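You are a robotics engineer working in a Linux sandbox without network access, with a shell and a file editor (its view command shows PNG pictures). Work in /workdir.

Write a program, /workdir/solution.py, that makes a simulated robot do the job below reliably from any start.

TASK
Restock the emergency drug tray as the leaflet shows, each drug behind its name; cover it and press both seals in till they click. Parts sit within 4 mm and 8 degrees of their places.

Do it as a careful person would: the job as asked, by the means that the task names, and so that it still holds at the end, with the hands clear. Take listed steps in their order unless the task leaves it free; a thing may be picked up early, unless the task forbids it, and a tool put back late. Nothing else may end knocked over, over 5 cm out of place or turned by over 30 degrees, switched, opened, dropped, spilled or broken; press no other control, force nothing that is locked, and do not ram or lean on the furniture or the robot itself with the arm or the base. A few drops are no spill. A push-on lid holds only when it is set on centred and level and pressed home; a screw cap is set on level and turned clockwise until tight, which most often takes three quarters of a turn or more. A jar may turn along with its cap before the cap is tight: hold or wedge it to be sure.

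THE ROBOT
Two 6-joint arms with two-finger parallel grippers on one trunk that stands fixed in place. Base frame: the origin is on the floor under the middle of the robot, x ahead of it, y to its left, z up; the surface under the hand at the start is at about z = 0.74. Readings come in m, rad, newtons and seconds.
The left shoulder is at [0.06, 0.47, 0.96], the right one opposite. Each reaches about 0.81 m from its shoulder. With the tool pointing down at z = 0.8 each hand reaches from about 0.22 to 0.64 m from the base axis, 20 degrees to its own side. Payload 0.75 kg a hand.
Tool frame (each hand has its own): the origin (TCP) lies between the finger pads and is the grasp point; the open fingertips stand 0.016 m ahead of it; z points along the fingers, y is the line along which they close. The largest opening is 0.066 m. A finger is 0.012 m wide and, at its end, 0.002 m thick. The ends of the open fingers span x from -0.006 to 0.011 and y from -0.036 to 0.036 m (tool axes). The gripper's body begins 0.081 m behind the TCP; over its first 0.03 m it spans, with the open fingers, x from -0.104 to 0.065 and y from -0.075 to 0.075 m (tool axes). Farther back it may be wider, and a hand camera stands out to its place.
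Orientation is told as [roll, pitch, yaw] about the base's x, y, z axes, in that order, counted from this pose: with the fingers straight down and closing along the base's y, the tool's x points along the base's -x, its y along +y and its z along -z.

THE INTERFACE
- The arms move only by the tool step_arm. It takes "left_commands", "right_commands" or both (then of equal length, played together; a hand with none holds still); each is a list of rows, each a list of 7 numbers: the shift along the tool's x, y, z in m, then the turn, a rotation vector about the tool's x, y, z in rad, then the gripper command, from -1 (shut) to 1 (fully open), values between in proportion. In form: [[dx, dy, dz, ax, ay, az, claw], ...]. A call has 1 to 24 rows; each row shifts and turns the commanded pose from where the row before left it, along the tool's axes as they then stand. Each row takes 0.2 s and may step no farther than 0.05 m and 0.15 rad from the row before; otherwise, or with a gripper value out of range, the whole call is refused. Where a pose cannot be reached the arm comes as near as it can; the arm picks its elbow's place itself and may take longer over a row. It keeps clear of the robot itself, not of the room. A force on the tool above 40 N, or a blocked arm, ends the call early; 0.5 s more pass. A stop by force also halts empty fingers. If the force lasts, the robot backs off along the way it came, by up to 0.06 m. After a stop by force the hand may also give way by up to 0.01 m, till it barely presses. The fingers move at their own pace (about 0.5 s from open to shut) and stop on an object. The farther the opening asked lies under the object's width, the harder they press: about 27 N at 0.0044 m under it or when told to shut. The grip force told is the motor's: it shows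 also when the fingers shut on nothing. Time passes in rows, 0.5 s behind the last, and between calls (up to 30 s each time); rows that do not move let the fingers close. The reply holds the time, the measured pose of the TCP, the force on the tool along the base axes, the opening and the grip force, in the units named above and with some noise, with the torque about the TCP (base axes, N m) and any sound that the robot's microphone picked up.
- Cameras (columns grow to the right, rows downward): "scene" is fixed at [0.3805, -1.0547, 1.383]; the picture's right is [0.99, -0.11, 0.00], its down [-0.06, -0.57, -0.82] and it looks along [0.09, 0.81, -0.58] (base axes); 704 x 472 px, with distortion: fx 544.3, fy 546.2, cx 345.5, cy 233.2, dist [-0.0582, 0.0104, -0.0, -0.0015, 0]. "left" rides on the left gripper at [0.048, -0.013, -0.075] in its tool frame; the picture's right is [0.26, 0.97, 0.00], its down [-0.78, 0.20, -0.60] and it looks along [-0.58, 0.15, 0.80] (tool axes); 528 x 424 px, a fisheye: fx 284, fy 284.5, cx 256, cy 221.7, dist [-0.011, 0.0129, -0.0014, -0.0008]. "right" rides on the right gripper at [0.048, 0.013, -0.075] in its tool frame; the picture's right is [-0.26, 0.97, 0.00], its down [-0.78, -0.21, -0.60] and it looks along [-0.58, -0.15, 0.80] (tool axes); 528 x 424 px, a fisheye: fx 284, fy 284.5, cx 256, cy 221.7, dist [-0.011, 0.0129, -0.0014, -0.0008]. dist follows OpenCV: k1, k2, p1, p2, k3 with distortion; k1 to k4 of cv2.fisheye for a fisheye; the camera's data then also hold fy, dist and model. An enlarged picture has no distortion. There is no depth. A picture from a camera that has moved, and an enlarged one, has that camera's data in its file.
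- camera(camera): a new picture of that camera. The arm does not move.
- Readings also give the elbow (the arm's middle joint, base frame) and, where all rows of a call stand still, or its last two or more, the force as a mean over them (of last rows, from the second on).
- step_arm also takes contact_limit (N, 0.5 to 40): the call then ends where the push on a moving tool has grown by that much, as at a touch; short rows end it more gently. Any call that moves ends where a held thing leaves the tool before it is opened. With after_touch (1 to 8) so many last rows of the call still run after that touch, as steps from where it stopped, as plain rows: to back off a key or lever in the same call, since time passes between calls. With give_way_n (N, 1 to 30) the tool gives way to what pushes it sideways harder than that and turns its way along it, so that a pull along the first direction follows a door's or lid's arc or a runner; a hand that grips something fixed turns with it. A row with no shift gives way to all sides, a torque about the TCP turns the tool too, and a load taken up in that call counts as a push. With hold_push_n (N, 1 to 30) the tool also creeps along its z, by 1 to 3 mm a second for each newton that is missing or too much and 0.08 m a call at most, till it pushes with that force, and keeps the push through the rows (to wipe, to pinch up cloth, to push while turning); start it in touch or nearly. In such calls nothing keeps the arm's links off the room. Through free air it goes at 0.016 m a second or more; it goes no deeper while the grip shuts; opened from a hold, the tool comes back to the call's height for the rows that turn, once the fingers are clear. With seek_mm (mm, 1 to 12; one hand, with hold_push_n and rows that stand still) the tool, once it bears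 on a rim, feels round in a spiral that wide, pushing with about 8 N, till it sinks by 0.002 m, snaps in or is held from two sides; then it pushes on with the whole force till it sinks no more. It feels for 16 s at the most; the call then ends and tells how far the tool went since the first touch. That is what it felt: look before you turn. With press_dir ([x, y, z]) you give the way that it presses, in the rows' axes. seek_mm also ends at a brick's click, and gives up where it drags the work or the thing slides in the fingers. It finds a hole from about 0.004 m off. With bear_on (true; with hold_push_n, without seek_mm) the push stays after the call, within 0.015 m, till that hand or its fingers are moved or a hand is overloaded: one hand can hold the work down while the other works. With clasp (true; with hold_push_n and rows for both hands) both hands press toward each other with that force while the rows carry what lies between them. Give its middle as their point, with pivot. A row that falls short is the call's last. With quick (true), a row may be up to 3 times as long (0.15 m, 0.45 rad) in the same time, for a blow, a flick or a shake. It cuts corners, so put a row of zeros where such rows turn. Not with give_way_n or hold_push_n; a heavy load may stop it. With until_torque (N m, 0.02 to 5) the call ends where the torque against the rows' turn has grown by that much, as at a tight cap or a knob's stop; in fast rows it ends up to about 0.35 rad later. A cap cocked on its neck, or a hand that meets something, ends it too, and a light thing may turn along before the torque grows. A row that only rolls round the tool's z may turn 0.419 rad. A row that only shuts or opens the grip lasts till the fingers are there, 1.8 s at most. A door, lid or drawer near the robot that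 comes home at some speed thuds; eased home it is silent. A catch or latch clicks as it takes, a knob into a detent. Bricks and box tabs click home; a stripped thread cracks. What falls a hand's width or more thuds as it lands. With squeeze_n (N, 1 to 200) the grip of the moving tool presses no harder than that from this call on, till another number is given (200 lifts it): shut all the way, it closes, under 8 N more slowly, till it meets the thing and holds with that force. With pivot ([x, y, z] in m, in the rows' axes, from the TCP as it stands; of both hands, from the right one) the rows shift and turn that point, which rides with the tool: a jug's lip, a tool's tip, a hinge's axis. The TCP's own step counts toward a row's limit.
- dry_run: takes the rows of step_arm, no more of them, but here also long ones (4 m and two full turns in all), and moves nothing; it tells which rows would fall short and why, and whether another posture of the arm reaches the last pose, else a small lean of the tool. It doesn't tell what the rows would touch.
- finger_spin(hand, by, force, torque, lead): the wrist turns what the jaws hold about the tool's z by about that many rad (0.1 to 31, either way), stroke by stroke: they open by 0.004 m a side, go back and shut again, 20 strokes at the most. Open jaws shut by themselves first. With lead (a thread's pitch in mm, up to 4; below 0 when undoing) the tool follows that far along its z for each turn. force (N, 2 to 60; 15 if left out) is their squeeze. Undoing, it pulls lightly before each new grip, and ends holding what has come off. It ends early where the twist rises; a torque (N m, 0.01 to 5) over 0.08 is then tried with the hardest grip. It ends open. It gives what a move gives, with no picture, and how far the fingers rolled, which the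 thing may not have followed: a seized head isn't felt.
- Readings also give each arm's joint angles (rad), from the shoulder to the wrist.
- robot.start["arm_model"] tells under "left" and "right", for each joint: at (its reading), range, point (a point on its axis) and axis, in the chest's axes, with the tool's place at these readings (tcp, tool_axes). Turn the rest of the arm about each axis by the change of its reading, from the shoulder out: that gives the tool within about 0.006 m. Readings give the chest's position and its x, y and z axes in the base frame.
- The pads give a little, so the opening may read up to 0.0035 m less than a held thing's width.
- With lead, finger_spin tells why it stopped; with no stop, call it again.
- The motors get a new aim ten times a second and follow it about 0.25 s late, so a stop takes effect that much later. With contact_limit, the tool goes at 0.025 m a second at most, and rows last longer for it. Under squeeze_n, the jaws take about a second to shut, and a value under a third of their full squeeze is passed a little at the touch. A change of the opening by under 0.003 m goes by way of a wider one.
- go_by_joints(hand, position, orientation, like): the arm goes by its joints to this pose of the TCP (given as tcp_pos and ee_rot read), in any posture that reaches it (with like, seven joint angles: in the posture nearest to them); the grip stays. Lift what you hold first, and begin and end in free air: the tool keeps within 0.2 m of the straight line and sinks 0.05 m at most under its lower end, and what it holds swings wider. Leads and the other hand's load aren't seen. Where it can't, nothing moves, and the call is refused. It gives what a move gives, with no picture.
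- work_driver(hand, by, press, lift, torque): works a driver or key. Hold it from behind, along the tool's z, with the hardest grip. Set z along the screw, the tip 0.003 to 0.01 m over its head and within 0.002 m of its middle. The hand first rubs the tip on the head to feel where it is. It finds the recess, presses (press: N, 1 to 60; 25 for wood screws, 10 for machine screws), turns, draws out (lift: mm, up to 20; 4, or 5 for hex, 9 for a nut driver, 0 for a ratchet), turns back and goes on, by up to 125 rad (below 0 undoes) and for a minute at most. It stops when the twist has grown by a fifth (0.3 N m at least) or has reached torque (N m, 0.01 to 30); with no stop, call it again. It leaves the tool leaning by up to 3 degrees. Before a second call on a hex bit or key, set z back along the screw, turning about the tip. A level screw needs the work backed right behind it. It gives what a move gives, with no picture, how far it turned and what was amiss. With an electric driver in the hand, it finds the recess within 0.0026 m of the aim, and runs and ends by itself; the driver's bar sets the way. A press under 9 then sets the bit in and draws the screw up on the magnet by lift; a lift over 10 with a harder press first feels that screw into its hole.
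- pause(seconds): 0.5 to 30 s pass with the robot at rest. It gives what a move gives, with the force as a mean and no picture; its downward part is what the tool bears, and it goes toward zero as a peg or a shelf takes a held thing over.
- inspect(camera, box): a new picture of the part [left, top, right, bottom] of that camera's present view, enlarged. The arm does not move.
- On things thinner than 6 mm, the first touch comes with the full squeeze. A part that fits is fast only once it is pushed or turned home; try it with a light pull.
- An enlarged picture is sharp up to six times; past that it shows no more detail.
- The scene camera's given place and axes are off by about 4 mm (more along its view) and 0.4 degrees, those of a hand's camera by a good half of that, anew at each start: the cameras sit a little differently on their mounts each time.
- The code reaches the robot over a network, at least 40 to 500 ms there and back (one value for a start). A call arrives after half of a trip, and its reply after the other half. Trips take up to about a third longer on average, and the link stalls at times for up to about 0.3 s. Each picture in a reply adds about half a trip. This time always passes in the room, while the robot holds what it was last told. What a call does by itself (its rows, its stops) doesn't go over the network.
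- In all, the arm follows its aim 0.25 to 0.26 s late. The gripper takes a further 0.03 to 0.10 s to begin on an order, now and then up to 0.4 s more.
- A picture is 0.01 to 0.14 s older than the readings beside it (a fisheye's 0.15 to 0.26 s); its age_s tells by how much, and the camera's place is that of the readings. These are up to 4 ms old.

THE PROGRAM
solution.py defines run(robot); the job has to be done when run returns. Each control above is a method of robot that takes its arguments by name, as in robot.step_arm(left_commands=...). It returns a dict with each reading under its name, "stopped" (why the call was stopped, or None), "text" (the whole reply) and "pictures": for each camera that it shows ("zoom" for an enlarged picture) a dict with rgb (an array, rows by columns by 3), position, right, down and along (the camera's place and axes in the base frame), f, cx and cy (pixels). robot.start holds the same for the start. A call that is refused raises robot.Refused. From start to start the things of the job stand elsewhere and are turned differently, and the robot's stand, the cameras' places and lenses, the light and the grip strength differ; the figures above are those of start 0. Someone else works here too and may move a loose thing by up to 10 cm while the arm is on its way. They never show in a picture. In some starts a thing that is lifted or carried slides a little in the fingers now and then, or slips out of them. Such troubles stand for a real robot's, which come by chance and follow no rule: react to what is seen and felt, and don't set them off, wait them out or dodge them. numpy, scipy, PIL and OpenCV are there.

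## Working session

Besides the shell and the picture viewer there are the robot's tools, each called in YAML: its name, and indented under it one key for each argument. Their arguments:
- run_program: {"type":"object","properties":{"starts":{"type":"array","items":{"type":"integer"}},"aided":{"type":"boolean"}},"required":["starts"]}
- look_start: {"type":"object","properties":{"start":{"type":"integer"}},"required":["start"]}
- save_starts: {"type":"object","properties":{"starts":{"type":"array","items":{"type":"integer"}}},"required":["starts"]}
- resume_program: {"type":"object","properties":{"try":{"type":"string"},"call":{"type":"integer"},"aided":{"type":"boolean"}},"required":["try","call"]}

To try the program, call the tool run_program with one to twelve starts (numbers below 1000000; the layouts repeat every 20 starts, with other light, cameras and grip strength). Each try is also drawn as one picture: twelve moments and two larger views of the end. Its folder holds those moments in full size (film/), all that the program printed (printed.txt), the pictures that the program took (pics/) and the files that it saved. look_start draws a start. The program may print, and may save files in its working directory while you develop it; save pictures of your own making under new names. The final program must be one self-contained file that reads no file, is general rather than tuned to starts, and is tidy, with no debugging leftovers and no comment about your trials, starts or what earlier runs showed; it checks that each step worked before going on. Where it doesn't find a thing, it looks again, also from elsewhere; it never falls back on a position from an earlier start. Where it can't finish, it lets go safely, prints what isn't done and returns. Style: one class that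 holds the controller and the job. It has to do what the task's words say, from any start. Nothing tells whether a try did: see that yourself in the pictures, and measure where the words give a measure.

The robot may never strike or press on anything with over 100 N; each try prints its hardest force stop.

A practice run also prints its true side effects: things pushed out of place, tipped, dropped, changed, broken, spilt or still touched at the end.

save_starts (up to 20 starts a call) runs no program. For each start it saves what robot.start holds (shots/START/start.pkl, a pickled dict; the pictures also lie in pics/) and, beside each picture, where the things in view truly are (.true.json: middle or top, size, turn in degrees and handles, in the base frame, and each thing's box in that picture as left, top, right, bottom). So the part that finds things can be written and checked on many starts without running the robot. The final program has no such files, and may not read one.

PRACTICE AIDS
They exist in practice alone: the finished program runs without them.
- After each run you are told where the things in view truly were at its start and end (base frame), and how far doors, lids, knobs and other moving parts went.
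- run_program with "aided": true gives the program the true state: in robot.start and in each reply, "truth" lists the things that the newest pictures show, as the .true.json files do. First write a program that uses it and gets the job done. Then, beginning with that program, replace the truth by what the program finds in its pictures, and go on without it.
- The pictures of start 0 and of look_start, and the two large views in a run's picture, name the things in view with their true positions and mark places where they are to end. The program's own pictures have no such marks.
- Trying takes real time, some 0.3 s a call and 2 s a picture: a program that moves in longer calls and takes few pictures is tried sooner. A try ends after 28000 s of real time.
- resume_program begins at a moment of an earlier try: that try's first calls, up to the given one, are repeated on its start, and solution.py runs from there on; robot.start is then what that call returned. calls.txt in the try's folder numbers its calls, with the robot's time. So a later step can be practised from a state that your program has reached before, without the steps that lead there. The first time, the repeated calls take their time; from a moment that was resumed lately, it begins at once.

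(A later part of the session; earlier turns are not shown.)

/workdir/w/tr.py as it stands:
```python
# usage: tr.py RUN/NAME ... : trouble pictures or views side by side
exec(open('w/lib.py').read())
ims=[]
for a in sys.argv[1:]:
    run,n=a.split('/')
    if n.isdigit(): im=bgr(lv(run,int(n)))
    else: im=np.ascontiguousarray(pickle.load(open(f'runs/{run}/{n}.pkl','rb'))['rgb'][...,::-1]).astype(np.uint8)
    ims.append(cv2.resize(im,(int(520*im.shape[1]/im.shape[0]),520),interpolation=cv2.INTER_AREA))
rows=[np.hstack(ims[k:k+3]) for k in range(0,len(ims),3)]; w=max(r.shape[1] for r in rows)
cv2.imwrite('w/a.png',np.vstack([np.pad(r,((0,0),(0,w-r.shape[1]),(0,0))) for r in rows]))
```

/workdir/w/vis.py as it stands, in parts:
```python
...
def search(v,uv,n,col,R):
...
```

run_program:
  starts: [47,48,49,50,51,52,53,54,55,56,57,60]

```text
start 47: the program ran to its end; ended at 882 s after 493 calls; force stops 0; side effects: none; picture: runs/019_start47/film.png
truly, at the start (base frame, m): emergency drug tray middle [0.464, -0.252, 0.757], turned -88.0 degrees; adrenaline vial middle [0.383, -0.026, 0.772], turned -115.0 degrees; adrenaline vial middle [0.328, 0.028, 0.772], turned -78.0 degrees; adrenaline vial middle [0.438, 0.082, 0.772], turned -91.0 degrees; atropine vial middle [0.383, 0.136, 0.772], turned -104.0 degrees; atropine vial middle [0.438, -0.026, 0.772], turned -67.0 degrees; atropine vial middle [0.328, 0.136, 0.772], turned -80.0 degrees; naloxone vial middle [0.383, 0.082, 0.772], turned -93.0 degrees; naloxone vial middle [0.438, 0.028, 0.772], turned -106.0 degrees; amiodarone vial middle [0.328, -0.026, 0.772], turned -69.0 degrees; amiodarone vial middle [0.438, 0.136, 0.772], turned -82.0 degrees; lidocaine vial middle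 [0.328, 0.082, 0.772], turned -95.0 degrees; lidocaine vial middle [0.383, 0.028, 0.772], turned -108.0 degrees; glucose vial middle [0.503, 0.127, 0.782], turned -98.0 degrees; calcium carton middle [0.573, 0.125, 0.779], turned -85.0 degrees; glucose vial middle [0.503, 0.052, 0.782], turned -78.0 degrees
truly, at the end (base frame, m): emergency drug tray middle [0.464, -0.252, 0.757], turned -88.0 degrees; adrenaline vial middle [0.405, -0.149, 0.78], turned -112.0 degrees; adrenaline vial middle [0.406, -0.19, 0.78], turned -66.0 degrees; adrenaline vial middle [0.407, -0.233, 0.78], turned -69.0 degrees; atropine vial middle [0.412, -0.358, 0.78], turned -101.0 degrees; atropine vial middle [0.409, -0.274, 0.78], turned -54.0 degrees; atropine vial middle [0.41, -0.316, 0.78], turned -85.0 degrees; naloxone vial middle [0.457, -0.189, 0.78], turned -91.0 degrees; naloxone vial middle [0.456, -0.148, 0.78], turned -113.0 degrees; amiodarone vial middle [0.458, -0.231, 0.78], turned -67.0 degrees; amiodarone vial middle [0.46, -0.273, 0.78], turned -61.0 degrees; lidocaine vial middle [0.462, -0.316, 0.78], turned -92.0 degrees; lidocaine vial middle [0.464, -0.357, 0.78], turned -96.0 degrees; glucose vial middle [0.521, -0.215, 0.79], turned -95.0 degrees; calcium carton middle [0.523, -0.284, 0.787], turned -88.0 degrees; glucose vial middle [0.517, -0.152, 0.79], turned -66.0 degrees
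The tray is stocked, covered and sealed.

start 48: the program ran to its end; ended at 989 s after 537 calls; force stops 0; side effects: none; picture: runs/019_start48/film.png
truly, at the start (base frame, m): emergency drug tray middle [0.452, -0.27, 0.757], turned -92.0 degrees; adrenaline vial middle [0.383, -0.026, 0.772], turned -115.0 degrees; adrenaline vial middle [0.328, 0.028, 0.772], turned -78.0 degrees; adrenaline vial middle [0.438, 0.082, 0.772], turned -91.0 degrees; atropine vial middle [0.383, 0.136, 0.772], turned -104.0 degrees; atropine vial middle [0.438, -0.026, 0.772], turned -67.0 degrees; atropine vial middle [0.328, 0.136, 0.772], turned -80.0 degrees; naloxone vial middle [0.383, 0.082, 0.772], turned -93.0 degrees; naloxone vial middle [0.438, 0.028, 0.772], turned -106.0 degrees; amiodarone vial middle [0.328, -0.026, 0.772], turned -69.0 degrees; amiodarone vial middle [0.438, 0.136, 0.772], turned -82.0 degrees; lidocaine vial middle [0.328, 0.082, 0.772], turned -95.0 degrees; lidocaine vial middle [0.383, 0.028, 0.772], turned -108.0 degrees; glucose vial middle [0.503, 0.127, 0.782], turned -98.0 degrees; calcium carton middle [0.573, 0.125, 0.779], turned -85.0 degrees; glucose vial middle [0.503, 0.052, 0.782], turned -78.0 degrees
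truly, at the end (base frame, m): emergency drug tray middle [0.451, -0.27, 0.757], turned -92.0 degrees; adrenaline vial middle [0.399, -0.161, 0.78], turned -118.0 degrees; adrenaline vial middle [0.398, -0.203, 0.78], turned -71.0 degrees; adrenaline vial middle [0.396, -0.246, 0.78], turned -76.0 degrees; atropine vial middle [0.391, -0.372, 0.78], turned -109.0 degrees; atropine vial middle [0.394, -0.287, 0.78], turned -50.0 degrees; atropine vial middle [0.392, -0.33, 0.78], turned -73.0 degrees; naloxone vial middle [0.449, -0.206, 0.78], turned -96.0 degrees; naloxone vial middle [0.452, -0.164, 0.78], turned -109.0 degrees; amiodarone vial middle [0.448, -0.247, 0.78], turned -62.0 degrees; amiodarone vial middle [0.446, -0.29, 0.78], turned -75.0 degrees; lidocaine vial middle [0.445, -0.331, 0.78], turned -98.0 degrees; lidocaine vial middle [0.443, -0.375, 0.78], turned -102.0 degrees; glucose vial middle [0.509, -0.237, 0.79], turned -100.0 degrees; calcium carton middle [0.506, -0.305, 0.787], turned -92.0 degrees; glucose vial middle [0.513, -0.175, 0.79], turned -72.0 degrees
The tray is stocked, covered and sealed.

start 49: the program ran to its end; ended at 916 s after 511 calls; force stops 0; side effects: none; picture: runs/019_start49/film.png
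truly, at the start (base frame, m): emergency drug tray middle [0.453, -0.245, 0.757], turned -92.0 degrees; adrenaline vial middle [0.383, -0.026, 0.772], turned -115.0 degrees; adrenaline vial middle [0.328, 0.028, 0.772], turned -78.0 degrees; adrenaline vial middle [0.438, 0.082, 0.772], turned -91.0 degrees; atropine vial middle [0.383, 0.136, 0.772], turned -104.0 degrees; atropine vial middle [0.438, -0.026, 0.772], turned -67.0 degrees; atropine vial middle [0.328, 0.136, 0.772], turned -80.0 degrees; naloxone vial middle [0.383, 0.082, 0.772], turned -93.0 degrees; naloxone vial middle [0.438, 0.028, 0.772], turned -106.0 degrees; amiodarone vial middle [0.328, -0.026, 0.772], turned -69.0 degrees; amiodarone vial middle [0.438, 0.136, 0.772], turned -82.0 degrees; lidocaine vial middle [0.328, 0.082, 0.772], turned -95.0 degrees; lidocaine vial middle [0.383, 0.028, 0.772], turned -108.0 degrees; glucose vial middle [0.503, 0.127, 0.782], turned -98.0 degrees; calcium carton middle [0.573, 0.125, 0.779], turned -85.0 degrees; glucose vial middle [0.503, 0.052, 0.782], turned -78.0 degrees
truly, at the end (base frame, m): emergency drug tray middle [0.453, -0.245, 0.757], turned -92.0 degrees; adrenaline vial middle [0.399, -0.138, 0.78], turned -115.0 degrees; adrenaline vial middle [0.398, -0.179, 0.78], turned -69.0 degrees; adrenaline vial middle [0.397, -0.221, 0.78], turned -62.0 degrees; atropine vial middle [0.393, -0.347, 0.78], turned -105.0 degrees; atropine vial middle [0.397, -0.263, 0.78], turned -48.0 degrees; atropine vial middle [0.394, -0.306, 0.78], turned -71.0 degrees; naloxone vial middle [0.451, -0.139, 0.78], turned -106.0 degrees; naloxone vial middle [0.45, -0.181, 0.78], turned -108.0 degrees; amiodarone vial middle [0.448, -0.223,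 0.78], turned -61.0 degrees; amiodarone vial middle [0.449, -0.266, 0.78], turned -78.0 degrees; lidocaine vial middle [0.446, -0.307, 0.78], turned -95.0 degrees; lidocaine vial middle [0.444, -0.349, 0.78], turned -108.0 degrees; glucose vial middle [0.51, -0.212, 0.79], turned -100.0 degrees; calcium carton middle [0.508, -0.28, 0.787], turned -92.0 degrees; glucose vial middle [0.512, -0.149, 0.79], turned -70.0 degrees
The tray is stocked, covered and sealed.

start 50: the program ran to its end; ended at 950 s after 527 calls; force stops 0; side effects: none; picture: runs/019_start50/film.png
truly, at the start (base frame, m): emergency drug tray middle [0.488, -0.281, 0.757], turned -88.0 degrees; adrenaline vial middle [0.383, -0.026, 0.772], turned -115.0 degrees; adrenaline vial middle [0.328, 0.028, 0.772], turned -78.0 degrees; adrenaline vial middle [0.438, 0.082, 0.772], turned -91.0 degrees; atropine vial middle [0.383, 0.136, 0.772], turned -104.0 degrees; atropine vial middle [0.438, -0.026, 0.772], turned -67.0 degrees; atropine vial middle [0.328, 0.136, 0.772], turned -80.0 degrees; naloxone vial middle [0.383, 0.082, 0.772], turned -93.0 degrees; naloxone vial middle [0.438, 0.028, 0.772], turned -106.0 degrees; amiodarone vial middle [0.328, -0.026, 0.772], turned -69.0 degrees; amiodarone vial middle [0.438, 0.136, 0.772], turned -82.0 degrees; lidocaine vial middle [0.328, 0.082, 0.772], turned -95.0 degrees; lidocaine vial middle [0.383, 0.028, 0.772], turned -108.0 degrees; glucose vial middle [0.503, 0.127, 0.782], turned -98.0 degrees; calcium carton middle [0.573, 0.125, 0.779], turned -85.0 degrees; glucose vial middle [0.503, 0.052, 0.782], turned -78.0 degrees
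truly, at the end (base frame, m): emergency drug tray middle [0.487, -0.281, 0.757], turned -88.0 degrees; adrenaline vial middle [0.428, -0.178, 0.78], turned -113.0 degrees; adrenaline vial middle [0.429, -0.22, 0.78], turned -66.0 degrees; adrenaline vial middle [0.43, -0.263, 0.78], turned -79.0 degrees; atropine vial middle [0.435, -0.387, 0.78], turned -102.0 degrees; atropine vial middle [0.432, -0.303, 0.78], turned -54.0 degrees; atropine vial middle [0.433, -0.346, 0.78], turned -68.0 degrees; naloxone vial middle [0.481, -0.218, 0.78], turned -92.0 degrees; naloxone vial middle [0.479, -0.177, 0.78], turned -104.0 degrees; amiodarone vial middle [0.482, -0.259, 0.78], turned -67.0 degrees; amiodarone vial middle [0.484, -0.301, 0.78], turned -61.0 degrees; lidocaine vial middle [0.486, -0.343, 0.78], turned -93.0 degrees; lidocaine vial middle [0.487, -0.386, 0.78], turned -96.0 degrees; glucose vial middle [0.542, -0.244, 0.79], turned -95.0 degrees; calcium carton middle [0.545, -0.313, 0.787], turned -88.0 degrees; glucose vial middle [0.541, -0.181, 0.79], turned -76.0 degrees
The tray is stocked, covered and sealed.

start 51: the program ran to its end; ended at 947 s after 498 calls; force stops 0; side effects: none; picture: runs/019_start51/film.png
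truly, at the start (base frame, m): emergency drug tray middle [0.502, -0.247, 0.757], turned -89.0 degrees; adrenaline vial middle [0.383, -0.026, 0.772], turned -115.0 degrees; adrenaline vial middle [0.328, 0.028, 0.772], turned -78.0 degrees; adrenaline vial middle [0.438, 0.082, 0.772], turned -91.0 degrees; atropine vial middle [0.383, 0.136, 0.772], turned -104.0 degrees; atropine vial middle [0.438, -0.026, 0.772], turned -67.0 degrees; atropine vial middle [0.328, 0.136, 0.772], turned -80.0 degrees; naloxone vial middle [0.383, 0.082, 0.772], turned -93.0 degrees; naloxone vial middle [0.438, 0.028, 0.772], turned -106.0 degrees; amiodarone vial middle [0.328, -0.026, 0.772], turned -69.0 degrees; amiodarone vial middle [0.438, 0.136, 0.772], turned -82.0 degrees; lidocaine vial middle [0.328, 0.082, 0.772], turned -95.0 degrees; lidocaine vial middle [0.383, 0.028, 0.772], turned -108.0 degrees; glucose vial middle [0.503, 0.127, 0.782], turned -98.0 degrees; calcium carton middle [0.573, 0.125, 0.779], turned -85.0 degrees; glucose vial middle [0.503, 0.052, 0.782], turned -78.0 degrees
truly, at the end (base frame, m): emergency drug tray middle [0.502, -0.247, 0.757], turned -89.0 degrees; adrenaline vial middle [0.445, -0.141, 0.78], turned -115.0 degrees; adrenaline vial middle [0.445, -0.183, 0.78], turned -67.0 degrees; adrenaline vial middle [0.446, -0.225, 0.78], turned -80.0 degrees; atropine vial middle [0.447, -0.351, 0.78], turned -103.0 degrees; atropine vial middle [0.447, -0.267, 0.78], turned -52.0 degrees; atropine vial middle [0.447, -0.309, 0.78], turned -79.0 degrees; naloxone vial middle [0.497, -0.183, 0.78], turned -131.0 degrees; naloxone vial middle [0.497, -0.141, 0.78], turned -105.0 degrees; amiodarone vial middle [0.498, -0.225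, 0.78], turned -68.0 degrees; amiodarone vial middle [0.498, -0.267, 0.78], turned -74.0 degrees; lidocaine vial middle [0.499, -0.309, 0.78], turned -94.0 degrees; lidocaine vial middle [0.499, -0.351, 0.78], turned -86.0 degrees; glucose vial middle [0.559, -0.211, 0.79], turned -97.0 degrees; calcium carton middle [0.559, -0.279, 0.787], turned -90.0 degrees; glucose vial middle [0.558, -0.148, 0.79], turned -87.0 degrees
The tray is stocked, covered and sealed.

start 52: the program ran to its end; ended at 862 s after 496 calls; force stops 0; side effects: none; picture: runs/019_start52/film.png
truly, at the start (base frame, m): emergency drug tray middle [0.472, -0.243, 0.757], turned -90.0 degrees; adrenaline vial middle [0.385, -0.035, 0.772], turned -114.0 degrees; adrenaline vial middle [0.33, 0.018, 0.772], turned -77.0 degrees; adrenaline vial middle [0.439, 0.074, 0.772], turned -90.0 degrees; atropine vial middle [0.383, 0.127, 0.772], turned -103.0 degrees; atropine vial middle [0.44, -0.034, 0.772], turned -66.0 degrees; atropine vial middle [0.328, 0.126, 0.772], turned -79.0 degrees; naloxone vial middle [0.384, 0.073, 0.772], turned -92.0 degrees; naloxone vial middle [0.44, 0.02, 0.772], turned -105.0 degrees; amiodarone vial middle [0.33, -0.036, 0.772], turned -68.0 degrees; amiodarone vial middle [0.438, 0.128, 0.772], turned -81.0 degrees; lidocaine vial middle [0.329, 0.072, 0.772], turned -94.0 degrees; lidocaine vial middle [0.385, 0.019, 0.772], turned -107.0 degrees; glucose vial middle [0.503, 0.119, 0.782], turned -97.0 degrees; calcium carton middle [0.573, 0.118, 0.779], turned -84.0 degrees; glucose vial middle [0.504, 0.044, 0.782], turned -77.0 degrees
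truly, at the end (base frame, m): emergency drug tray middle [0.472, -0.243, 0.757], turned -90.0 degrees; adrenaline vial middle [0.416, -0.139, 0.78], turned -114.0 degrees; adrenaline vial middle [0.416, -0.18, 0.78], turned -68.0 degrees; adrenaline vial middle [0.415, -0.223, 0.78], turned -70.0 degrees; atropine vial middle [0.417, -0.348, 0.78], turned -108.0 degrees; atropine vial middle [0.416, -0.265, 0.78], turned -47.0 degrees; atropine vial middle [0.415, -0.306, 0.78], turned -67.0 degrees; naloxone vial middle [0.467, -0.18, 0.78], turned -95.0 degrees; naloxone vial middle [0.467, -0.138, 0.78], turned -106.0 degrees; amiodarone vial middle [0.468, -0.222, 0.78], turned -69.0 degrees; amiodarone vial middle [0.467, -0.264, 0.78], turned -90.0 degrees; lidocaine vial middle [0.468, -0.306, 0.78], turned -94.0 degrees; lidocaine vial middle [0.469, -0.348, 0.78], turned -107.0 degrees; glucose vial middle [0.529, -0.209, 0.79], turned -97.0 degrees; calcium carton middle [0.529, -0.277, 0.787], turned -90.0 degrees; glucose vial middle [0.527, -0.145, 0.79], turned -87.0 degrees
The tray is stocked, covered and sealed.

start 53: the program ran to its end; ended at 857 s after 502 calls; force stops 0; side effects: none; picture: runs/019_start53/film.png
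truly, at the start (base frame, m): emergency drug tray middle [0.463, -0.279, 0.757], turned -87.0 degrees; adrenaline vial middle [0.383, -0.026, 0.772], turned -115.0 degrees; adrenaline vial middle [0.328, 0.028, 0.772], turned -78.0 degrees; adrenaline vial middle [0.438, 0.082, 0.772], turned -91.0 degrees; atropine vial middle [0.383, 0.136, 0.772], turned -104.0 degrees; atropine vial middle [0.438, -0.026, 0.772], turned -67.0 degrees; atropine vial middle [0.328, 0.136, 0.772], turned -80.0 degrees; naloxone vial middle [0.383, 0.082, 0.772], turned -93.0 degrees; naloxone vial middle [0.438, 0.028, 0.772], turned -106.0 degrees; amiodarone vial middle [0.328, -0.026, 0.772], turned -69.0 degrees; amiodarone vial middle [0.438, 0.136, 0.772], turned -82.0 degrees; lidocaine vial middle [0.328, 0.082, 0.772], turned -95.0 degrees; lidocaine vial middle [0.383, 0.028, 0.772], turned -108.0 degrees; glucose vial middle [0.503, 0.127, 0.782], turned -98.0 degrees; calcium carton middle [0.573, 0.125, 0.779], turned -85.0 degrees; glucose vial middle [0.503, 0.052, 0.782], turned -78.0 degrees
truly, at the end (base frame, m): emergency drug tray middle [0.463, -0.279, 0.757], turned -87.0 degrees; adrenaline vial middle [0.401, -0.176, 0.78], turned -112.0 degrees; adrenaline vial middle [0.404, -0.218, 0.78], turned -65.0 degrees; adrenaline vial middle [0.405, -0.261, 0.78], turned -68.0 degrees; atropine vial middle [0.414, -0.386, 0.78], turned -101.0 degrees; atropine vial middle [0.408, -0.303, 0.78], turned -44.0 degrees; atropine vial middle [0.41, -0.344, 0.78], turned -77.0 degrees; naloxone vial middle [0.453, -0.174, 0.78], turned -101.0 degrees; naloxone vial middle [0.455, -0.217, 0.78], turned -103.0 degrees; amiodarone vial middle [0.457, -0.258,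 0.78], turned -67.0 degrees; amiodarone vial middle [0.46, -0.3, 0.78], turned -69.0 degrees; lidocaine vial middle [0.463, -0.341, 0.78], turned -92.0 degrees; lidocaine vial middle [0.466, -0.383, 0.78], turned -85.0 degrees; glucose vial middle [0.518, -0.242, 0.79], turned -95.0 degrees; calcium carton middle [0.521, -0.309, 0.787], turned -87.0 degrees; glucose vial middle [0.514, -0.178, 0.79], turned -75.0 degrees
The tray is stocked, covered and sealed.

start 54: the program ran to its end; ended at 823 s after 504 calls; force stops 0; side effects: none; picture: runs/019_start54/film.png
truly, at the start (base frame, m): emergency drug tray middle [0.503, -0.275, 0.757], turned -90.0 degrees; adrenaline vial middle [0.383, -0.026, 0.772], turned -115.0 degrees; adrenaline vial middle [0.328, 0.028, 0.772], turned -78.0 degrees; adrenaline vial middle [0.438, 0.082, 0.772], turned -91.0 degrees; atropine vial middle [0.383, 0.136, 0.772], turned -104.0 degrees; atropine vial middle [0.438, -0.026, 0.772], turned -67.0 degrees; atropine vial middle [0.328, 0.136, 0.772], turned -80.0 degrees; naloxone vial middle [0.383, 0.082, 0.772], turned -93.0 degrees; naloxone vial middle [0.438, 0.028, 0.772], turned -106.0 degrees; amiodarone vial middle [0.328, -0.026, 0.772], turned -69.0 degrees; amiodarone vial middle [0.438, 0.136, 0.772], turned -82.0 degrees; lidocaine vial middle [0.328, 0.082, 0.772], turned -95.0 degrees; lidocaine vial middle [0.383, 0.028, 0.772], turned -108.0 degrees; glucose vial middle [0.503, 0.127, 0.782], turned -98.0 degrees; calcium carton middle [0.573, 0.125, 0.779], turned -85.0 degrees; glucose vial middle [0.503, 0.052, 0.782], turned -78.0 degrees
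truly, at the end (base frame, m): emergency drug tray middle [0.503, -0.275, 0.757], turned -90.0 degrees; adrenaline vial middle [0.447, -0.171, 0.78], turned -116.0 degrees; adrenaline vial middle [0.448, -0.213, 0.78], turned -72.0 degrees; adrenaline vial middle [0.447, -0.255, 0.78], turned -72.0 degrees; atropine vial middle [0.446, -0.38, 0.78], turned -104.0 degrees; atropine vial middle [0.447, -0.296, 0.78], turned -57.0 degrees; atropine vial middle [0.447, -0.337, 0.78], turned -83.0 degrees; naloxone vial middle [0.5, -0.17, 0.78], turned -103.0 degrees; naloxone vial middle [0.499, -0.212, 0.78], turned -106.0 degrees; amiodarone vial middle [0.499, -0.255, 0.78], turned -69.0 degrees; amiodarone vial middle [0.499, -0.296, 0.78], turned -65.0 degrees; lidocaine vial middle [0.499, -0.337, 0.78], turned -95.0 degrees; lidocaine vial middle [0.499, -0.38, 0.78], turned -121.0 degrees; glucose vial middle [0.56, -0.242, 0.79], turned -103.0 degrees; calcium carton middle [0.559, -0.31, 0.787], turned -91.0 degrees; glucose vial middle [0.561, -0.178, 0.79], turned -78.0 degrees
The tray is stocked, covered and sealed.

start 55: the program ran to its end; ended at 1013 s after 520 calls; force stops 0; side effects: none; picture: runs/019_start55/film.png
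truly, at the start (base frame, m): emergency drug tray middle [0.442, -0.251, 0.757], turned -90.0 degrees; adrenaline vial middle [0.383, -0.026, 0.772], turned -115.0 degrees; adrenaline vial middle [0.328, 0.028, 0.772], turned -78.0 degrees; adrenaline vial middle [0.438, 0.082, 0.772], turned -91.0 degrees; atropine vial middle [0.383, 0.136, 0.772], turned -104.0 degrees; atropine vial middle [0.438, -0.026, 0.772], turned -67.0 degrees; atropine vial middle [0.328, 0.136, 0.772], turned -80.0 degrees; naloxone vial middle [0.383, 0.082, 0.772], turned -93.0 degrees; naloxone vial middle [0.438, 0.028, 0.772], turned -106.0 degrees; amiodarone vial middle [0.328, -0.026, 0.772], turned -69.0 degrees; amiodarone vial middle [0.438, 0.136, 0.772], turned -82.0 degrees; lidocaine vial middle [0.328, 0.082, 0.772], turned -95.0 degrees; lidocaine vial middle [0.383, 0.028, 0.772], turned -108.0 degrees; glucose vial middle [0.503, 0.127, 0.782], turned -98.0 degrees; calcium carton middle [0.573, 0.125, 0.779], turned -85.0 degrees; glucose vial middle [0.503, 0.052, 0.782], turned -78.0 degrees
truly, at the end (base frame, m): emergency drug tray middle [0.442, -0.251, 0.757], turned -90.0 degrees; adrenaline vial middle [0.386, -0.146, 0.78], turned -116.0 degrees; adrenaline vial middle [0.386, -0.189, 0.78], turned -69.0 degrees; adrenaline vial middle [0.386, -0.231, 0.78], turned -62.0 degrees; atropine vial middle [0.386, -0.356, 0.78], turned -106.0 degrees; atropine vial middle [0.387, -0.272, 0.78], turned -51.0 degrees; atropine vial middle [0.386, -0.315, 0.78], turned -71.0 degrees; naloxone vial middle [0.438, -0.189, 0.78], turned -94.0 degrees; naloxone vial middle [0.438, -0.146, 0.78], turned -108.0 degrees; amiodarone vial middle [0.439, -0.23, 0.78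], turned -46.0 degrees; amiodarone vial middle [0.439, -0.272, 0.78], turned -63.0 degrees; lidocaine vial middle [0.438, -0.314, 0.78], turned -96.0 degrees; lidocaine vial middle [0.438, -0.357, 0.78], turned -89.0 degrees; glucose vial middle [0.499, -0.218, 0.79], turned -99.0 degrees; calcium carton middle [0.5, -0.284, 0.787], turned -90.0 degrees; glucose vial middle [0.499, -0.152, 0.79], turned -57.0 degrees
The tray is stocked, covered and sealed.

start 56: the program ran to its end; ended at 867 s after 480 calls; force stops 0; side effects: none; picture: runs/019_start56/film.png
truly, at the start (base frame, m): emergency drug tray middle [0.483, -0.24, 0.757], turned -87.0 degrees; adrenaline vial middle [0.383, -0.026, 0.772], turned -115.0 degrees; adrenaline vial middle [0.328, 0.028, 0.772], turned -78.0 degrees; adrenaline vial middle [0.438, 0.082, 0.772], turned -91.0 degrees; atropine vial middle [0.383, 0.136, 0.772], turned -104.0 degrees; atropine vial middle [0.438, -0.026, 0.772], turned -67.0 degrees; atropine vial middle [0.328, 0.136, 0.772], turned -80.0 degrees; naloxone vial middle [0.383, 0.082, 0.772], turned -93.0 degrees; naloxone vial middle [0.438, 0.028, 0.772], turned -106.0 degrees; amiodarone vial middle [0.328, -0.026, 0.772], turned -69.0 degrees; amiodarone vial middle [0.438, 0.136, 0.772], turned -82.0 degrees; lidocaine vial middle [0.328, 0.082, 0.772], turned -95.0 degrees; lidocaine vial middle [0.383, 0.028, 0.772], turned -108.0 degrees; glucose vial middle [0.503, 0.127, 0.782], turned -98.0 degrees; calcium carton middle [0.573, 0.125, 0.779], turned -85.0 degrees; glucose vial middle [0.503, 0.052, 0.782], turned -78.0 degrees
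truly, at the end (base frame, m): emergency drug tray middle [0.483, -0.24, 0.757], turned -87.0 degrees; adrenaline vial middle [0.422, -0.137, 0.78], turned -111.0 degrees; adrenaline vial middle [0.424, -0.18, 0.78], turned -64.0 degrees; adrenaline vial middle [0.426, -0.222, 0.78], turned -67.0 degrees; atropine vial middle [0.433, -0.347, 0.78], turned -100.0 degrees; atropine vial middle [0.429, -0.263, 0.78], turned -53.0 degrees; atropine vial middle [0.431, -0.306, 0.78], turned -76.0 degrees; naloxone vial middle [0.475, -0.178, 0.78], turned -120.0 degrees; naloxone vial middle [0.473, -0.135, 0.78], turned -122.0 degrees; amiodarone vial middle [0.477, -0.219, 0.78], turned -67.0 degrees; amiodarone vial middle [0.48, -0.261, 0.78], turned -70.0 degrees; lidocaine vial middle [0.483, -0.303, 0.78], turned -91.0 degrees; lidocaine vial middle [0.485, -0.344, 0.78], turned -94.0 degrees; glucose vial middle [0.539, -0.202, 0.79], turned -94.0 degrees; calcium carton middle [0.543, -0.27, 0.787], turned -87.0 degrees; glucose vial middle [0.534, -0.14, 0.79], turned -85.0 degrees
The tray is stocked, covered and sealed.

start 57: the program ran to its end; ended at 848 s after 494 calls; force stops 0; side effects: none; picture: runs/019_start57/film.png
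truly, at the start (base frame, m): emergency drug tray middle [0.502, -0.243, 0.757], turned -95.0 degrees; adrenaline vial middle [0.383, -0.026, 0.772], turned -115.0 degrees; adrenaline vial middle [0.328, 0.028, 0.772], turned -78.0 degrees; adrenaline vial middle [0.438, 0.082, 0.772], turned -91.0 degrees; atropine vial middle [0.383, 0.136, 0.772], turned -104.0 degrees; atropine vial middle [0.438, -0.026, 0.772], turned -67.0 degrees; atropine vial middle [0.328, 0.136, 0.772], turned -80.0 degrees; naloxone vial middle [0.383, 0.082, 0.772], turned -93.0 degrees; naloxone vial middle [0.438, 0.028, 0.772], turned -106.0 degrees; amiodarone vial middle [0.328, -0.026, 0.772], turned -69.0 degrees; amiodarone vial middle [0.438, 0.136, 0.772], turned -82.0 degrees; lidocaine vial middle [0.328, 0.082, 0.772], turned -95.0 degrees; lidocaine vial middle [0.383, 0.028, 0.772], turned -108.0 degrees; glucose vial middle [0.503, 0.127, 0.782], turned -98.0 degrees; calcium carton middle [0.573, 0.125, 0.779], turned -85.0 degrees; glucose vial middle [0.503, 0.052, 0.782], turned -78.0 degrees
truly, at the end (base frame, m): emergency drug tray middle [0.502, -0.243, 0.757], turned -95.0 degrees; adrenaline vial middle [0.455, -0.133, 0.78], turned -120.0 degrees; adrenaline vial middle [0.451, -0.176, 0.78], turned -73.0 degrees; adrenaline vial middle [0.448, -0.217, 0.78], turned -77.0 degrees; atropine vial middle [0.438, -0.343, 0.78], turned -109.0 degrees; atropine vial middle [0.444, -0.259, 0.78], turned -59.0 degrees; atropine vial middle [0.441, -0.3, 0.78], turned -75.0 degrees; naloxone vial middle [0.502, -0.18, 0.78], turned -98.0 degrees; naloxone vial middle [0.507, -0.138, 0.78], turned -121.0 degrees; amiodarone vial middle [0.5, -0.221, 0.78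], turned -64.0 degrees; amiodarone vial middle [0.496, -0.264, 0.78], turned -77.0 degrees; lidocaine vial middle [0.493, -0.304, 0.78], turned -100.0 degrees; lidocaine vial middle [0.489, -0.347, 0.78], turned -103.0 degrees; glucose vial middle [0.561, -0.214, 0.79], turned -103.0 degrees; calcium carton middle [0.556, -0.282, 0.787], turned -95.0 degrees; glucose vial middle [0.567, -0.149, 0.79], turned -93.0 degrees
The tray is stocked, covered and sealed.

start 60: the program ran to its end; ended at 1070 s after 517 calls; force stops 0; side effects: none; picture: runs/019_start60/film.png
truly, at the start (base frame, m): emergency drug tray middle [0.503, -0.254, 0.757], turned -98.0 degrees; adrenaline vial middle [0.383, -0.026, 0.772], turned -115.0 degrees; adrenaline vial middle [0.328, 0.028, 0.772], turned -78.0 degrees; adrenaline vial middle [0.438, 0.082, 0.772], turned -91.0 degrees; atropine vial middle [0.383, 0.136, 0.772], turned -104.0 degrees; atropine vial middle [0.438, -0.026, 0.772], turned -67.0 degrees; atropine vial middle [0.328, 0.136, 0.772], turned -80.0 degrees; naloxone vial middle [0.383, 0.082, 0.772], turned -93.0 degrees; naloxone vial middle [0.438, 0.028, 0.772], turned -106.0 degrees; amiodarone vial middle [0.328, -0.026, 0.772], turned -69.0 degrees; amiodarone vial middle [0.438, 0.136, 0.772], turned -82.0 degrees; lidocaine vial middle [0.328, 0.082, 0.772], turned -95.0 degrees; lidocaine vial middle [0.383, 0.028, 0.772], turned -108.0 degrees; glucose vial middle [0.503, 0.127, 0.782], turned -98.0 degrees; calcium carton middle [0.573, 0.125, 0.779], turned -85.0 degrees; glucose vial middle [0.503, 0.052, 0.782], turned -78.0 degrees
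truly, at the end (base frame, m): emergency drug tray middle [0.503, -0.254, 0.757], turned -98.0 degrees; adrenaline vial middle [0.462, -0.142, 0.78], turned -123.0 degrees; adrenaline vial middle [0.456, -0.183, 0.78], turned -75.0 degrees; adrenaline vial middle [0.45, -0.225, 0.78], turned -79.0 degrees; atropine vial middle [0.434, -0.349, 0.78], turned -102.0 degrees; atropine vial middle [0.445, -0.267, 0.78], turned -64.0 degrees; atropine vial middle [0.439, -0.308, 0.78], turned -78.0 degrees; naloxone vial middle [0.508, -0.19, 0.78], turned -111.0 degrees; naloxone vial middle [0.513, -0.15, 0.78], turned -124.0 degrees; amiodarone vial middle [0.501, -0.232, 0.78], turned -66.0 degrees; amiodarone vial middle [0.496, -0.273, 0.78], turned -80.0 degrees; lidocaine vial middle [0.491, -0.315, 0.78], turned -102.0 degrees; lidocaine vial middle [0.485, -0.357, 0.78], turned -115.0 degrees; glucose vial middle [0.564, -0.227, 0.79], turned -106.0 degrees; calcium carton middle [0.554, -0.294, 0.787], turned -98.0 degrees; glucose vial middle [0.573, -0.165, 0.79], turned -95.0 degrees
The tray is stocked, covered and sealed.
```

```bash
cd /workdir; for d in runs/019*; do echo == $d; grep -E "TROUBLE|NOTE|Error|swing|real" $d/out.txt | cut -c1-200; done; ls runs/019_start47 | grep -v pkl; ls runs/019_start47/film
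```

```text
== runs/019_start47
[455 t812 v79] NOTE None ['heard: snap']
[489 t875 v84] NOTE None ['heard: snap']
[493 t882 v85] real 1437 cpu 80
== runs/019_start48
[501 t922 v83] NOTE None ['heard: snap']
[533 t981 v88] NOTE None ['heard: snap']
[537 t988 v89] real 1644 cpu 83
== runs/019_start49
[ 97 t185 v21] swing left [ 1.25  0.87  0.82 -0.31  1.28  0.97] [ 1.25  0.87  0.73 -0.3   1.38  0.94]
[477 t854 v79] NOTE None ['heard: snap']
[507 t908 v84] NOTE None ['heard: snap']
[511 t916 v85] real 1569 cpu 83
== runs/019_start50
[487 t879 v81] NOTE None ['heard: snap']
[522 t941 v86] NOTE None ['heard: snap']
[527 t950 v87] real 1548 cpu 80
== runs/019_start51
[462 t878 v79] NOTE None ['heard: snap']
[494 t939 v84] NOTE None ['heard: snap']
[498 t947 v85] real 1511 cpu 82
== runs/019_start52
[459 t796 v77] NOTE None ['heard: snap']
[492 t855 v82] NOTE None ['heard: snap']
[496 t862 v83] real 1416 cpu 77
== runs/019_start53
[467 t796 v79] NOTE None ['heard: snap']
[498 t849 v84] NOTE None ['heard: snap']
[502 t856 v85] real 1468 cpu 80
== runs/019_start54
[459 t751 v78] swing right [ 0.69  0.91  0.73 -0.05  1.55 -0.92] [ 0.69  1.02  0.24 -0.05  1.92 -0.91]
[466 t761 v79] NOTE None ['heard: snap']
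[500 t816 v84] NOTE None ['heard: snap']
[504 t823 v85] real 1401 cpu 81
== runs/019_start55
[484 t940 v82] NOTE None ['heard: snap']
[516 t1004 v87] NOTE None ['heard: snap']
[520 t1012 v88] real 1604 cpu 81
== runs/019_start56
[447 t806 v79] NOTE None ['heard: snap']
[476 t859 v84] NOTE None ['heard: snap']
[480 t866 v85] real 1444 cpu 85
== runs/019_start57
[459 t787 v79] NOTE None ['heard: snap']
[490 t841 v84] NOTE None ['heard: snap']
[494 t848 v85] real 1480 cpu 82
== runs/019_start60
[ 94 t205 v21] swing left [ 1.24  0.85  0.86 -0.26  1.2   1.  ] [ 1.24  0.83  0.8  -0.25  1.28  0.97]
[480 t992 v79] NOTE None ['heard: snap']
[513 t1061 v84] NOTE None ['heard: snap']
[517 t1069 v85] real 1622 cpu 77
calls.txt
film
film.png
out.txt
pics
printed.txt
solution.py
00_0s.png
01_45s.png
02_71s.png
03_108s.png
04_154s.png
05_220s.png
06_279s.png
07_394s.png
08_543s.png
09_707s.png
10_786s.png
11_882s.png
```

View /workdir/runs/019_start60/film.png

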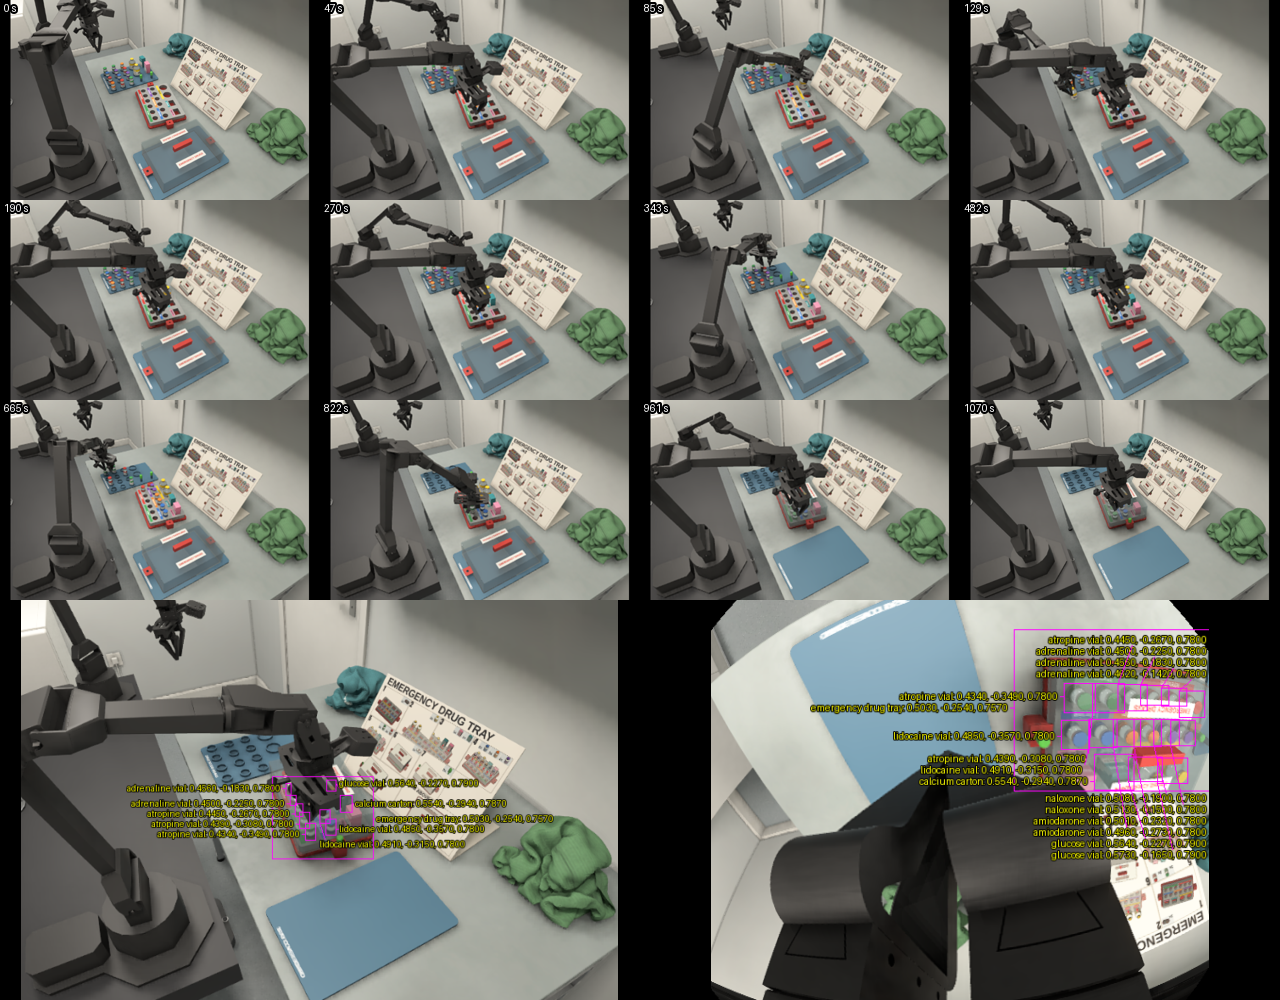

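```bash
cd /workdir && cp solution.py w/keep_019.py
python3 - <<'E'
import glob,re,numpy as np
for d in sorted(glob.glob('runs/01[5-9]*')):
    name=None;k=0;out=[]
    for l in open(d+'/out.txt'):
        if '] seize' in l: name=l.split('] seize')[1].split()[:2]; k+=1; j=0
        m=re.search(r'  load \d+ \d+ [\d.]+ \[(.*?)\] \[(.*?)\]',l)
        if m:
            j+=1
            v=np.array(m.group(1).split(),float); r=np.array(m.group(2).split(),float)
            if np.abs(v[2])>3.5 or np.abs(r).max()>6: out.append(f'#{k}.{j} {name[1][:4]} {v} {r}')
        if 'slipped' in l: out.append(f'#{k} {name} SLIP '+l.strip()[-50:])
    if out: print(d[5:],*out,sep='\n   ')
E
```

```text
017_start30
   #6.1 calc [-0.5 -0.5 -5.4] [-0.7  0.2 -0.2]
   #21.2 adre [ 4.4 -4.9  1.4] [-8.4 -7.3 -0.2]
017_start32
   #7.1 magn [-0.4 -0.9 -5.4] [-0.9  0.3 -0.2]
017_start34
   #1 ['right', 'glucose'] SLIP un work fill_tray stock insert travel rise go play
   #7.1 magn [  0.1 -15.4   4.3] [-9.6 -0.  -0.7]
   #19.1 atro [ 0.1 -0.3 -3.6] [0.4 0.6 0. ]
   #21.2 adre [ 4.4 -4.1  1.2] [-6.9 -7.4 -0.1]
018_start35
   #21.1 cove [ 2.1  0.1 -0.6] [ 0.6 -9.1  0.2]
018_start41
   #6.1 magn [ 0.1  0.1 -5. ] [-0.3 -0.1 -0. ]
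018_start42
   #1.1 gluc [-1.4  0.5 -6.8] [0.6 1.5 0. ]
018_start44
   #1 ['right', 'glucose'] SLIP ds work fill_tray stock insert travel rise go play
018_start46
   #4.1 calc [ 0.4  0.  -4.7] [-0.  -0.3  0.2]
019_start48
   #20.3 atro [ 4.7 -3.4  1.1] [-5.8 -7.9 -0.1]
019_start51
   #5.1 calc [-0.2 -0.1 -6.1] [-0.1 -0.1  0.5]
019_start57
   #4.1 calc [ 0.3  0.4 -4.3] [ 0.1 -0.3 -0.3]
```

```bash
cd /workdir && grep -n -B6 -A8 slipped runs/018_start44/out.txt | cut -c1-220; ls runs/018_start44 | grep -v '^v'; grep -l slipped runs/01*/out.txt
```

```text
12-[ 18 t30 v9] tray [ 472.1 -247.5  774. ] -89.1
13-[ 22 t36 v11] survey gluc[499, 49, 745] gluc[501, 124, 744] magn[569, 47, 746] nalo[380, 80, 744] nalo[435, 23, 739] amio[324, -27, 744] amio[436, 134, 747] lido[326, 80, 740] lido[380, 26, 743] adre[325, 27, 744] adr
14-[ 29 t53 v12]   home [0.8 2.8 0.6] [ 0.4 -1.6  0.4] [0.5 0.2 0.3]
15-[ 30 t55 v12]   glide [ 0.  -0.1  0.9] F [1.9, 1.1, 2.9]
16-[ 31 t57 v12] seize right glucose [500.9  48.6 745.6] tilt 0.52 head 0.87 gap 41.0 moved [-0.1  0.7 -0.3]
17-[ 33 t60 v12] NOTE stopped in row 6 (right hand): the held thing left the tool; the commanded pose is now the measured one ['stopped in row 6 (right hand): the held thing left the tool; the commanded pose is now the m
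18:[ 33 t60 v12] TROUBLE the glucose slipped out of the fingers | succeeds work fill_tray stock insert travel rise go play
19-[ 36 t63 v13] check 0 views 1
20-[ 36 t63 v13]   sits - - - - - - - - - - ad26/0.26/2.6! - ad26/0.25/2.7! - - -
21-[ 62 t109 v25] survey gluc[504, 125, 744] nalo[382, 82, 745] nalo[438, 27, 744] amio[439, 135, 744] amio[325, -26, 746] lido[327, 82, 745] lido[382, 27, 744] adre[326, 28, 744] adre[438, 81, 745] adre[381, -27, 744] a
22-[ 71 t126 v27]   home [ 1.2 -2.2  3.4] [ 0.2 -3.  -1.1] [ 0.9 -0.7  0.8]
23-[ 72 t128 v27]   glide [-0. -1. -0.] F [1.2, -0.9, 2.1]
24-[ 73 t130 v27] seize left glucose [500.5 124.2 745.4] tilt 0.3 head -0.53 gap 41.1 moved [ 0.3  0.1 -0.9]
25-[ 78 t138 v28]   load 1 118 0.93 [0.5 0.5 0.1] [-0.1 -0.4 -0. ]
26-[ 89 t158 v29]   home [ 2.4 -0.1  4.3] [ 1.3 -1.   0.8] [0.8 1.4 2.3] [0.9 0.4 0.6]
calls.txt
film
film.png
log.pkl
out.txt
pics
printed.txt
solution.py
start.pkl
tr103.pkl
tr133.pkl
tr162.pkl
tr191.pkl
tr33.pkl
runs/017_start34/out.txt
runs/018_start44/out.txt
```

```bash
cd /workdir && grep -n -B12 -A10 -E "load .*\[ ?4.7 -3.4" runs/019_start48/out.txt | cut -c1-200; grep -n -B6 -A6 -E "load .*\[ ?4.4 -4.9" runs/017_start30/out.txt | cut -c1-200; for d in runs/019*; do echo -n "$d loads $(grep -c '  load' $d/out.txt) seizes $(grep -c '] seize' $d/out.txt) inserts $(grep -c '] inserted' $d/out.txt) trayfits $(grep -c '  tray' $d/out.txt)"; echo; done
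```

```text
198-[406 t746 v67]   glide [0.4 1.2 1.1] F [0.9, 0.2, 3.4]
199-[406 t746 v67] inserted atropine head 1.17
200-[407 t748 v67]   glide [0.5 1.1 1.4] F [1.3, -1.4, 3.8]
201-[414 t761 v68]   home [4.3 0.1 1. ] [ 0.7 -0.6  1.2]
202-[415 t763 v68]   glide [ 0.1 -1.1 -0.4] F [-1.7, -3.3, 3.2]
203-[416 t764 v68] seize right atropine [385.5 134.5 745.4] tilt 0.59 head 1.05 gap 22.8 moved [-0.5 -0.2 -0.8]
204-[420 t772 v69]   load 1 73 0.78 [ 1.3 -0.8  0. ] [0.3 0.  0. ]
205-[420 t772 v69]   tray 297 0.94 [-0.5  0.2  0.2] [0.  0.1 0. ]
206-[422 t774 v70]   load 1 67 0.76 [ 0.1  0.1 -0. ] [ 0.1 -0.2  0. ]
207-[422 t774 v70]   tray 177 0.94 [0.1 0.  0.1] [-0.  0. -0.]
208-[427 t785 v70]   home [0.4 5.1 0.5] [-1.2  0.1  0. ] [ 0.8 -0.5  0.6] [-0.4  1.  -0.9] [ 0.7  0.6 -0.1]
209-[428 t786 v70]   glide [2.9 2.1 4.8] F [-5.4, -4.2, 16.2]
210:[431 t789 v71]   load 37 60 0.68 [ 4.7 -3.4  1.1] [-5.8 -7.9 -0.1]
211-[431 t789 v71]   tray 323 0.95 [-0.1  0.   0.2] [ 0.1  0.1 -0. ]
212-[433 t793 v72]   load 37 60 0.68 [0. 0. 0.] [ 0.  -0.1 -0. ]
213-[433 t793 v72]   tray 233 0.97 [-0.1 -0.1 -0.1] [-0.1 -0.   0. ]
214-[435 t798 v72]   home [0.1 5.1 1.2] [0.1 0.4 0.6]
215-[436 t800 v72]   glide [0.3 0.9 1. ] F [-0.9, -1.4, 3.8]
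216-[436 t800 v72] inserted atropine head 0.99
217-[437 t801 v72]   glide [0.1 0.6 1.2] F [-0.1, -0.5, 3.5]
218-[441 t808 v73] check 16 views 1
219-[441 t808 v73]   sits gl105/0.74/2.5 gl116/0.82/1.9 ca68/0.99/1.6 ma63/0.91/1.0 na86/0.84/1.1 na87/0.85/1.1 am76/0.75/1.4 am81/0.78/0.9 li93/0.89/1.6 li96/0.92/1.1 ad44/0.88/2.4 ad47/0.94/1.8 ad43
220-[443 t813 v74]   cover 343 0.99 [ 426.1 -588.5  828.1] [ -0.6  -0.2 178.7]
251-[554 t1026 v112] survey adre[444, 85, 745] seal[579, -19, 767] seal[510, -20, 767]
252-[560 t1041 v113]   home [1.6 1.9 1. ] [1.7 1.7 4.6] [-0.3  0.1 -0.1]
253-[561 t1042 v113]   glide [1.1 0.6 1.6] F [0.1, 0.9, 2.2]
254-[562 t1044 v113] seize right adrenaline [443.1  84.2 747.6] tilt 0.53 head 0.87 gap 22.2 moved [ 0.1 -0.1 -1.1]
255-[566 t1050 v114]   load 1 71 0.85 [-0.  -0.3 -0.6] [ 0.6  0.9 -0. ]
256-[566 t1050 v114]   tray 146 0.77 [-0.8 -0.1  0. ] [ 0.1  0.  -0. ]
257:[568 t1053 v115]   load 1 72 0.8 [ 4.4 -4.9  1.4] [-8.4 -7.3 -0.2]
258-[568 t1053 v115]   tray 102 0.72 [ 0.1  0.1 -0. ] [0.  0.1 0. ]
259-[570 t1058 v115]   home [10.7 10.2 29.3] [11.5 12.8 26.4]
260-[570 t1058 v115] TROUBLE something is in the right hand's way | run work fill_tray stock insert home_in
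261-[573 t1063 v115] real 1811 cpu 117
runs/019_start47 loads 42 seizes 23 inserts 19 trayfits 42
runs/019_start48 loads 46 seizes 23 inserts 19 trayfits 46
runs/019_start49 loads 42 seizes 23 inserts 19 trayfits 42
runs/019_start50 loads 44 seizes 23 inserts 19 trayfits 44
runs/019_start51 loads 42 seizes 23 inserts 19 trayfits 42
runs/019_start52 loads 41 seizes 22 inserts 19 trayfits 42
runs/019_start53 loads 42 seizes 23 inserts 19 trayfits 42
runs/019_start54 loads 42 seizes 23 inserts 19 trayfits 42
runs/019_start55 loads 44 seizes 23 inserts 19 trayfits 44
runs/019_start56 loads 42 seizes 23 inserts 19 trayfits 42
runs/019_start57 loads 42 seizes 23 inserts 19 trayfits 42
runs/019_start60 loads 42 seizes 23 inserts 19 trayfits 42
```

```bash
cd /workdir && python3 w/tr.py 018_start44/tr33 018_start44/14 018_start44/15 018_start44/16 018_start44/19 017_start34/$(ls runs/017_start34 | grep '^tr' | head -1 | sed 's/.pkl//')
```

```text
(no output)
```

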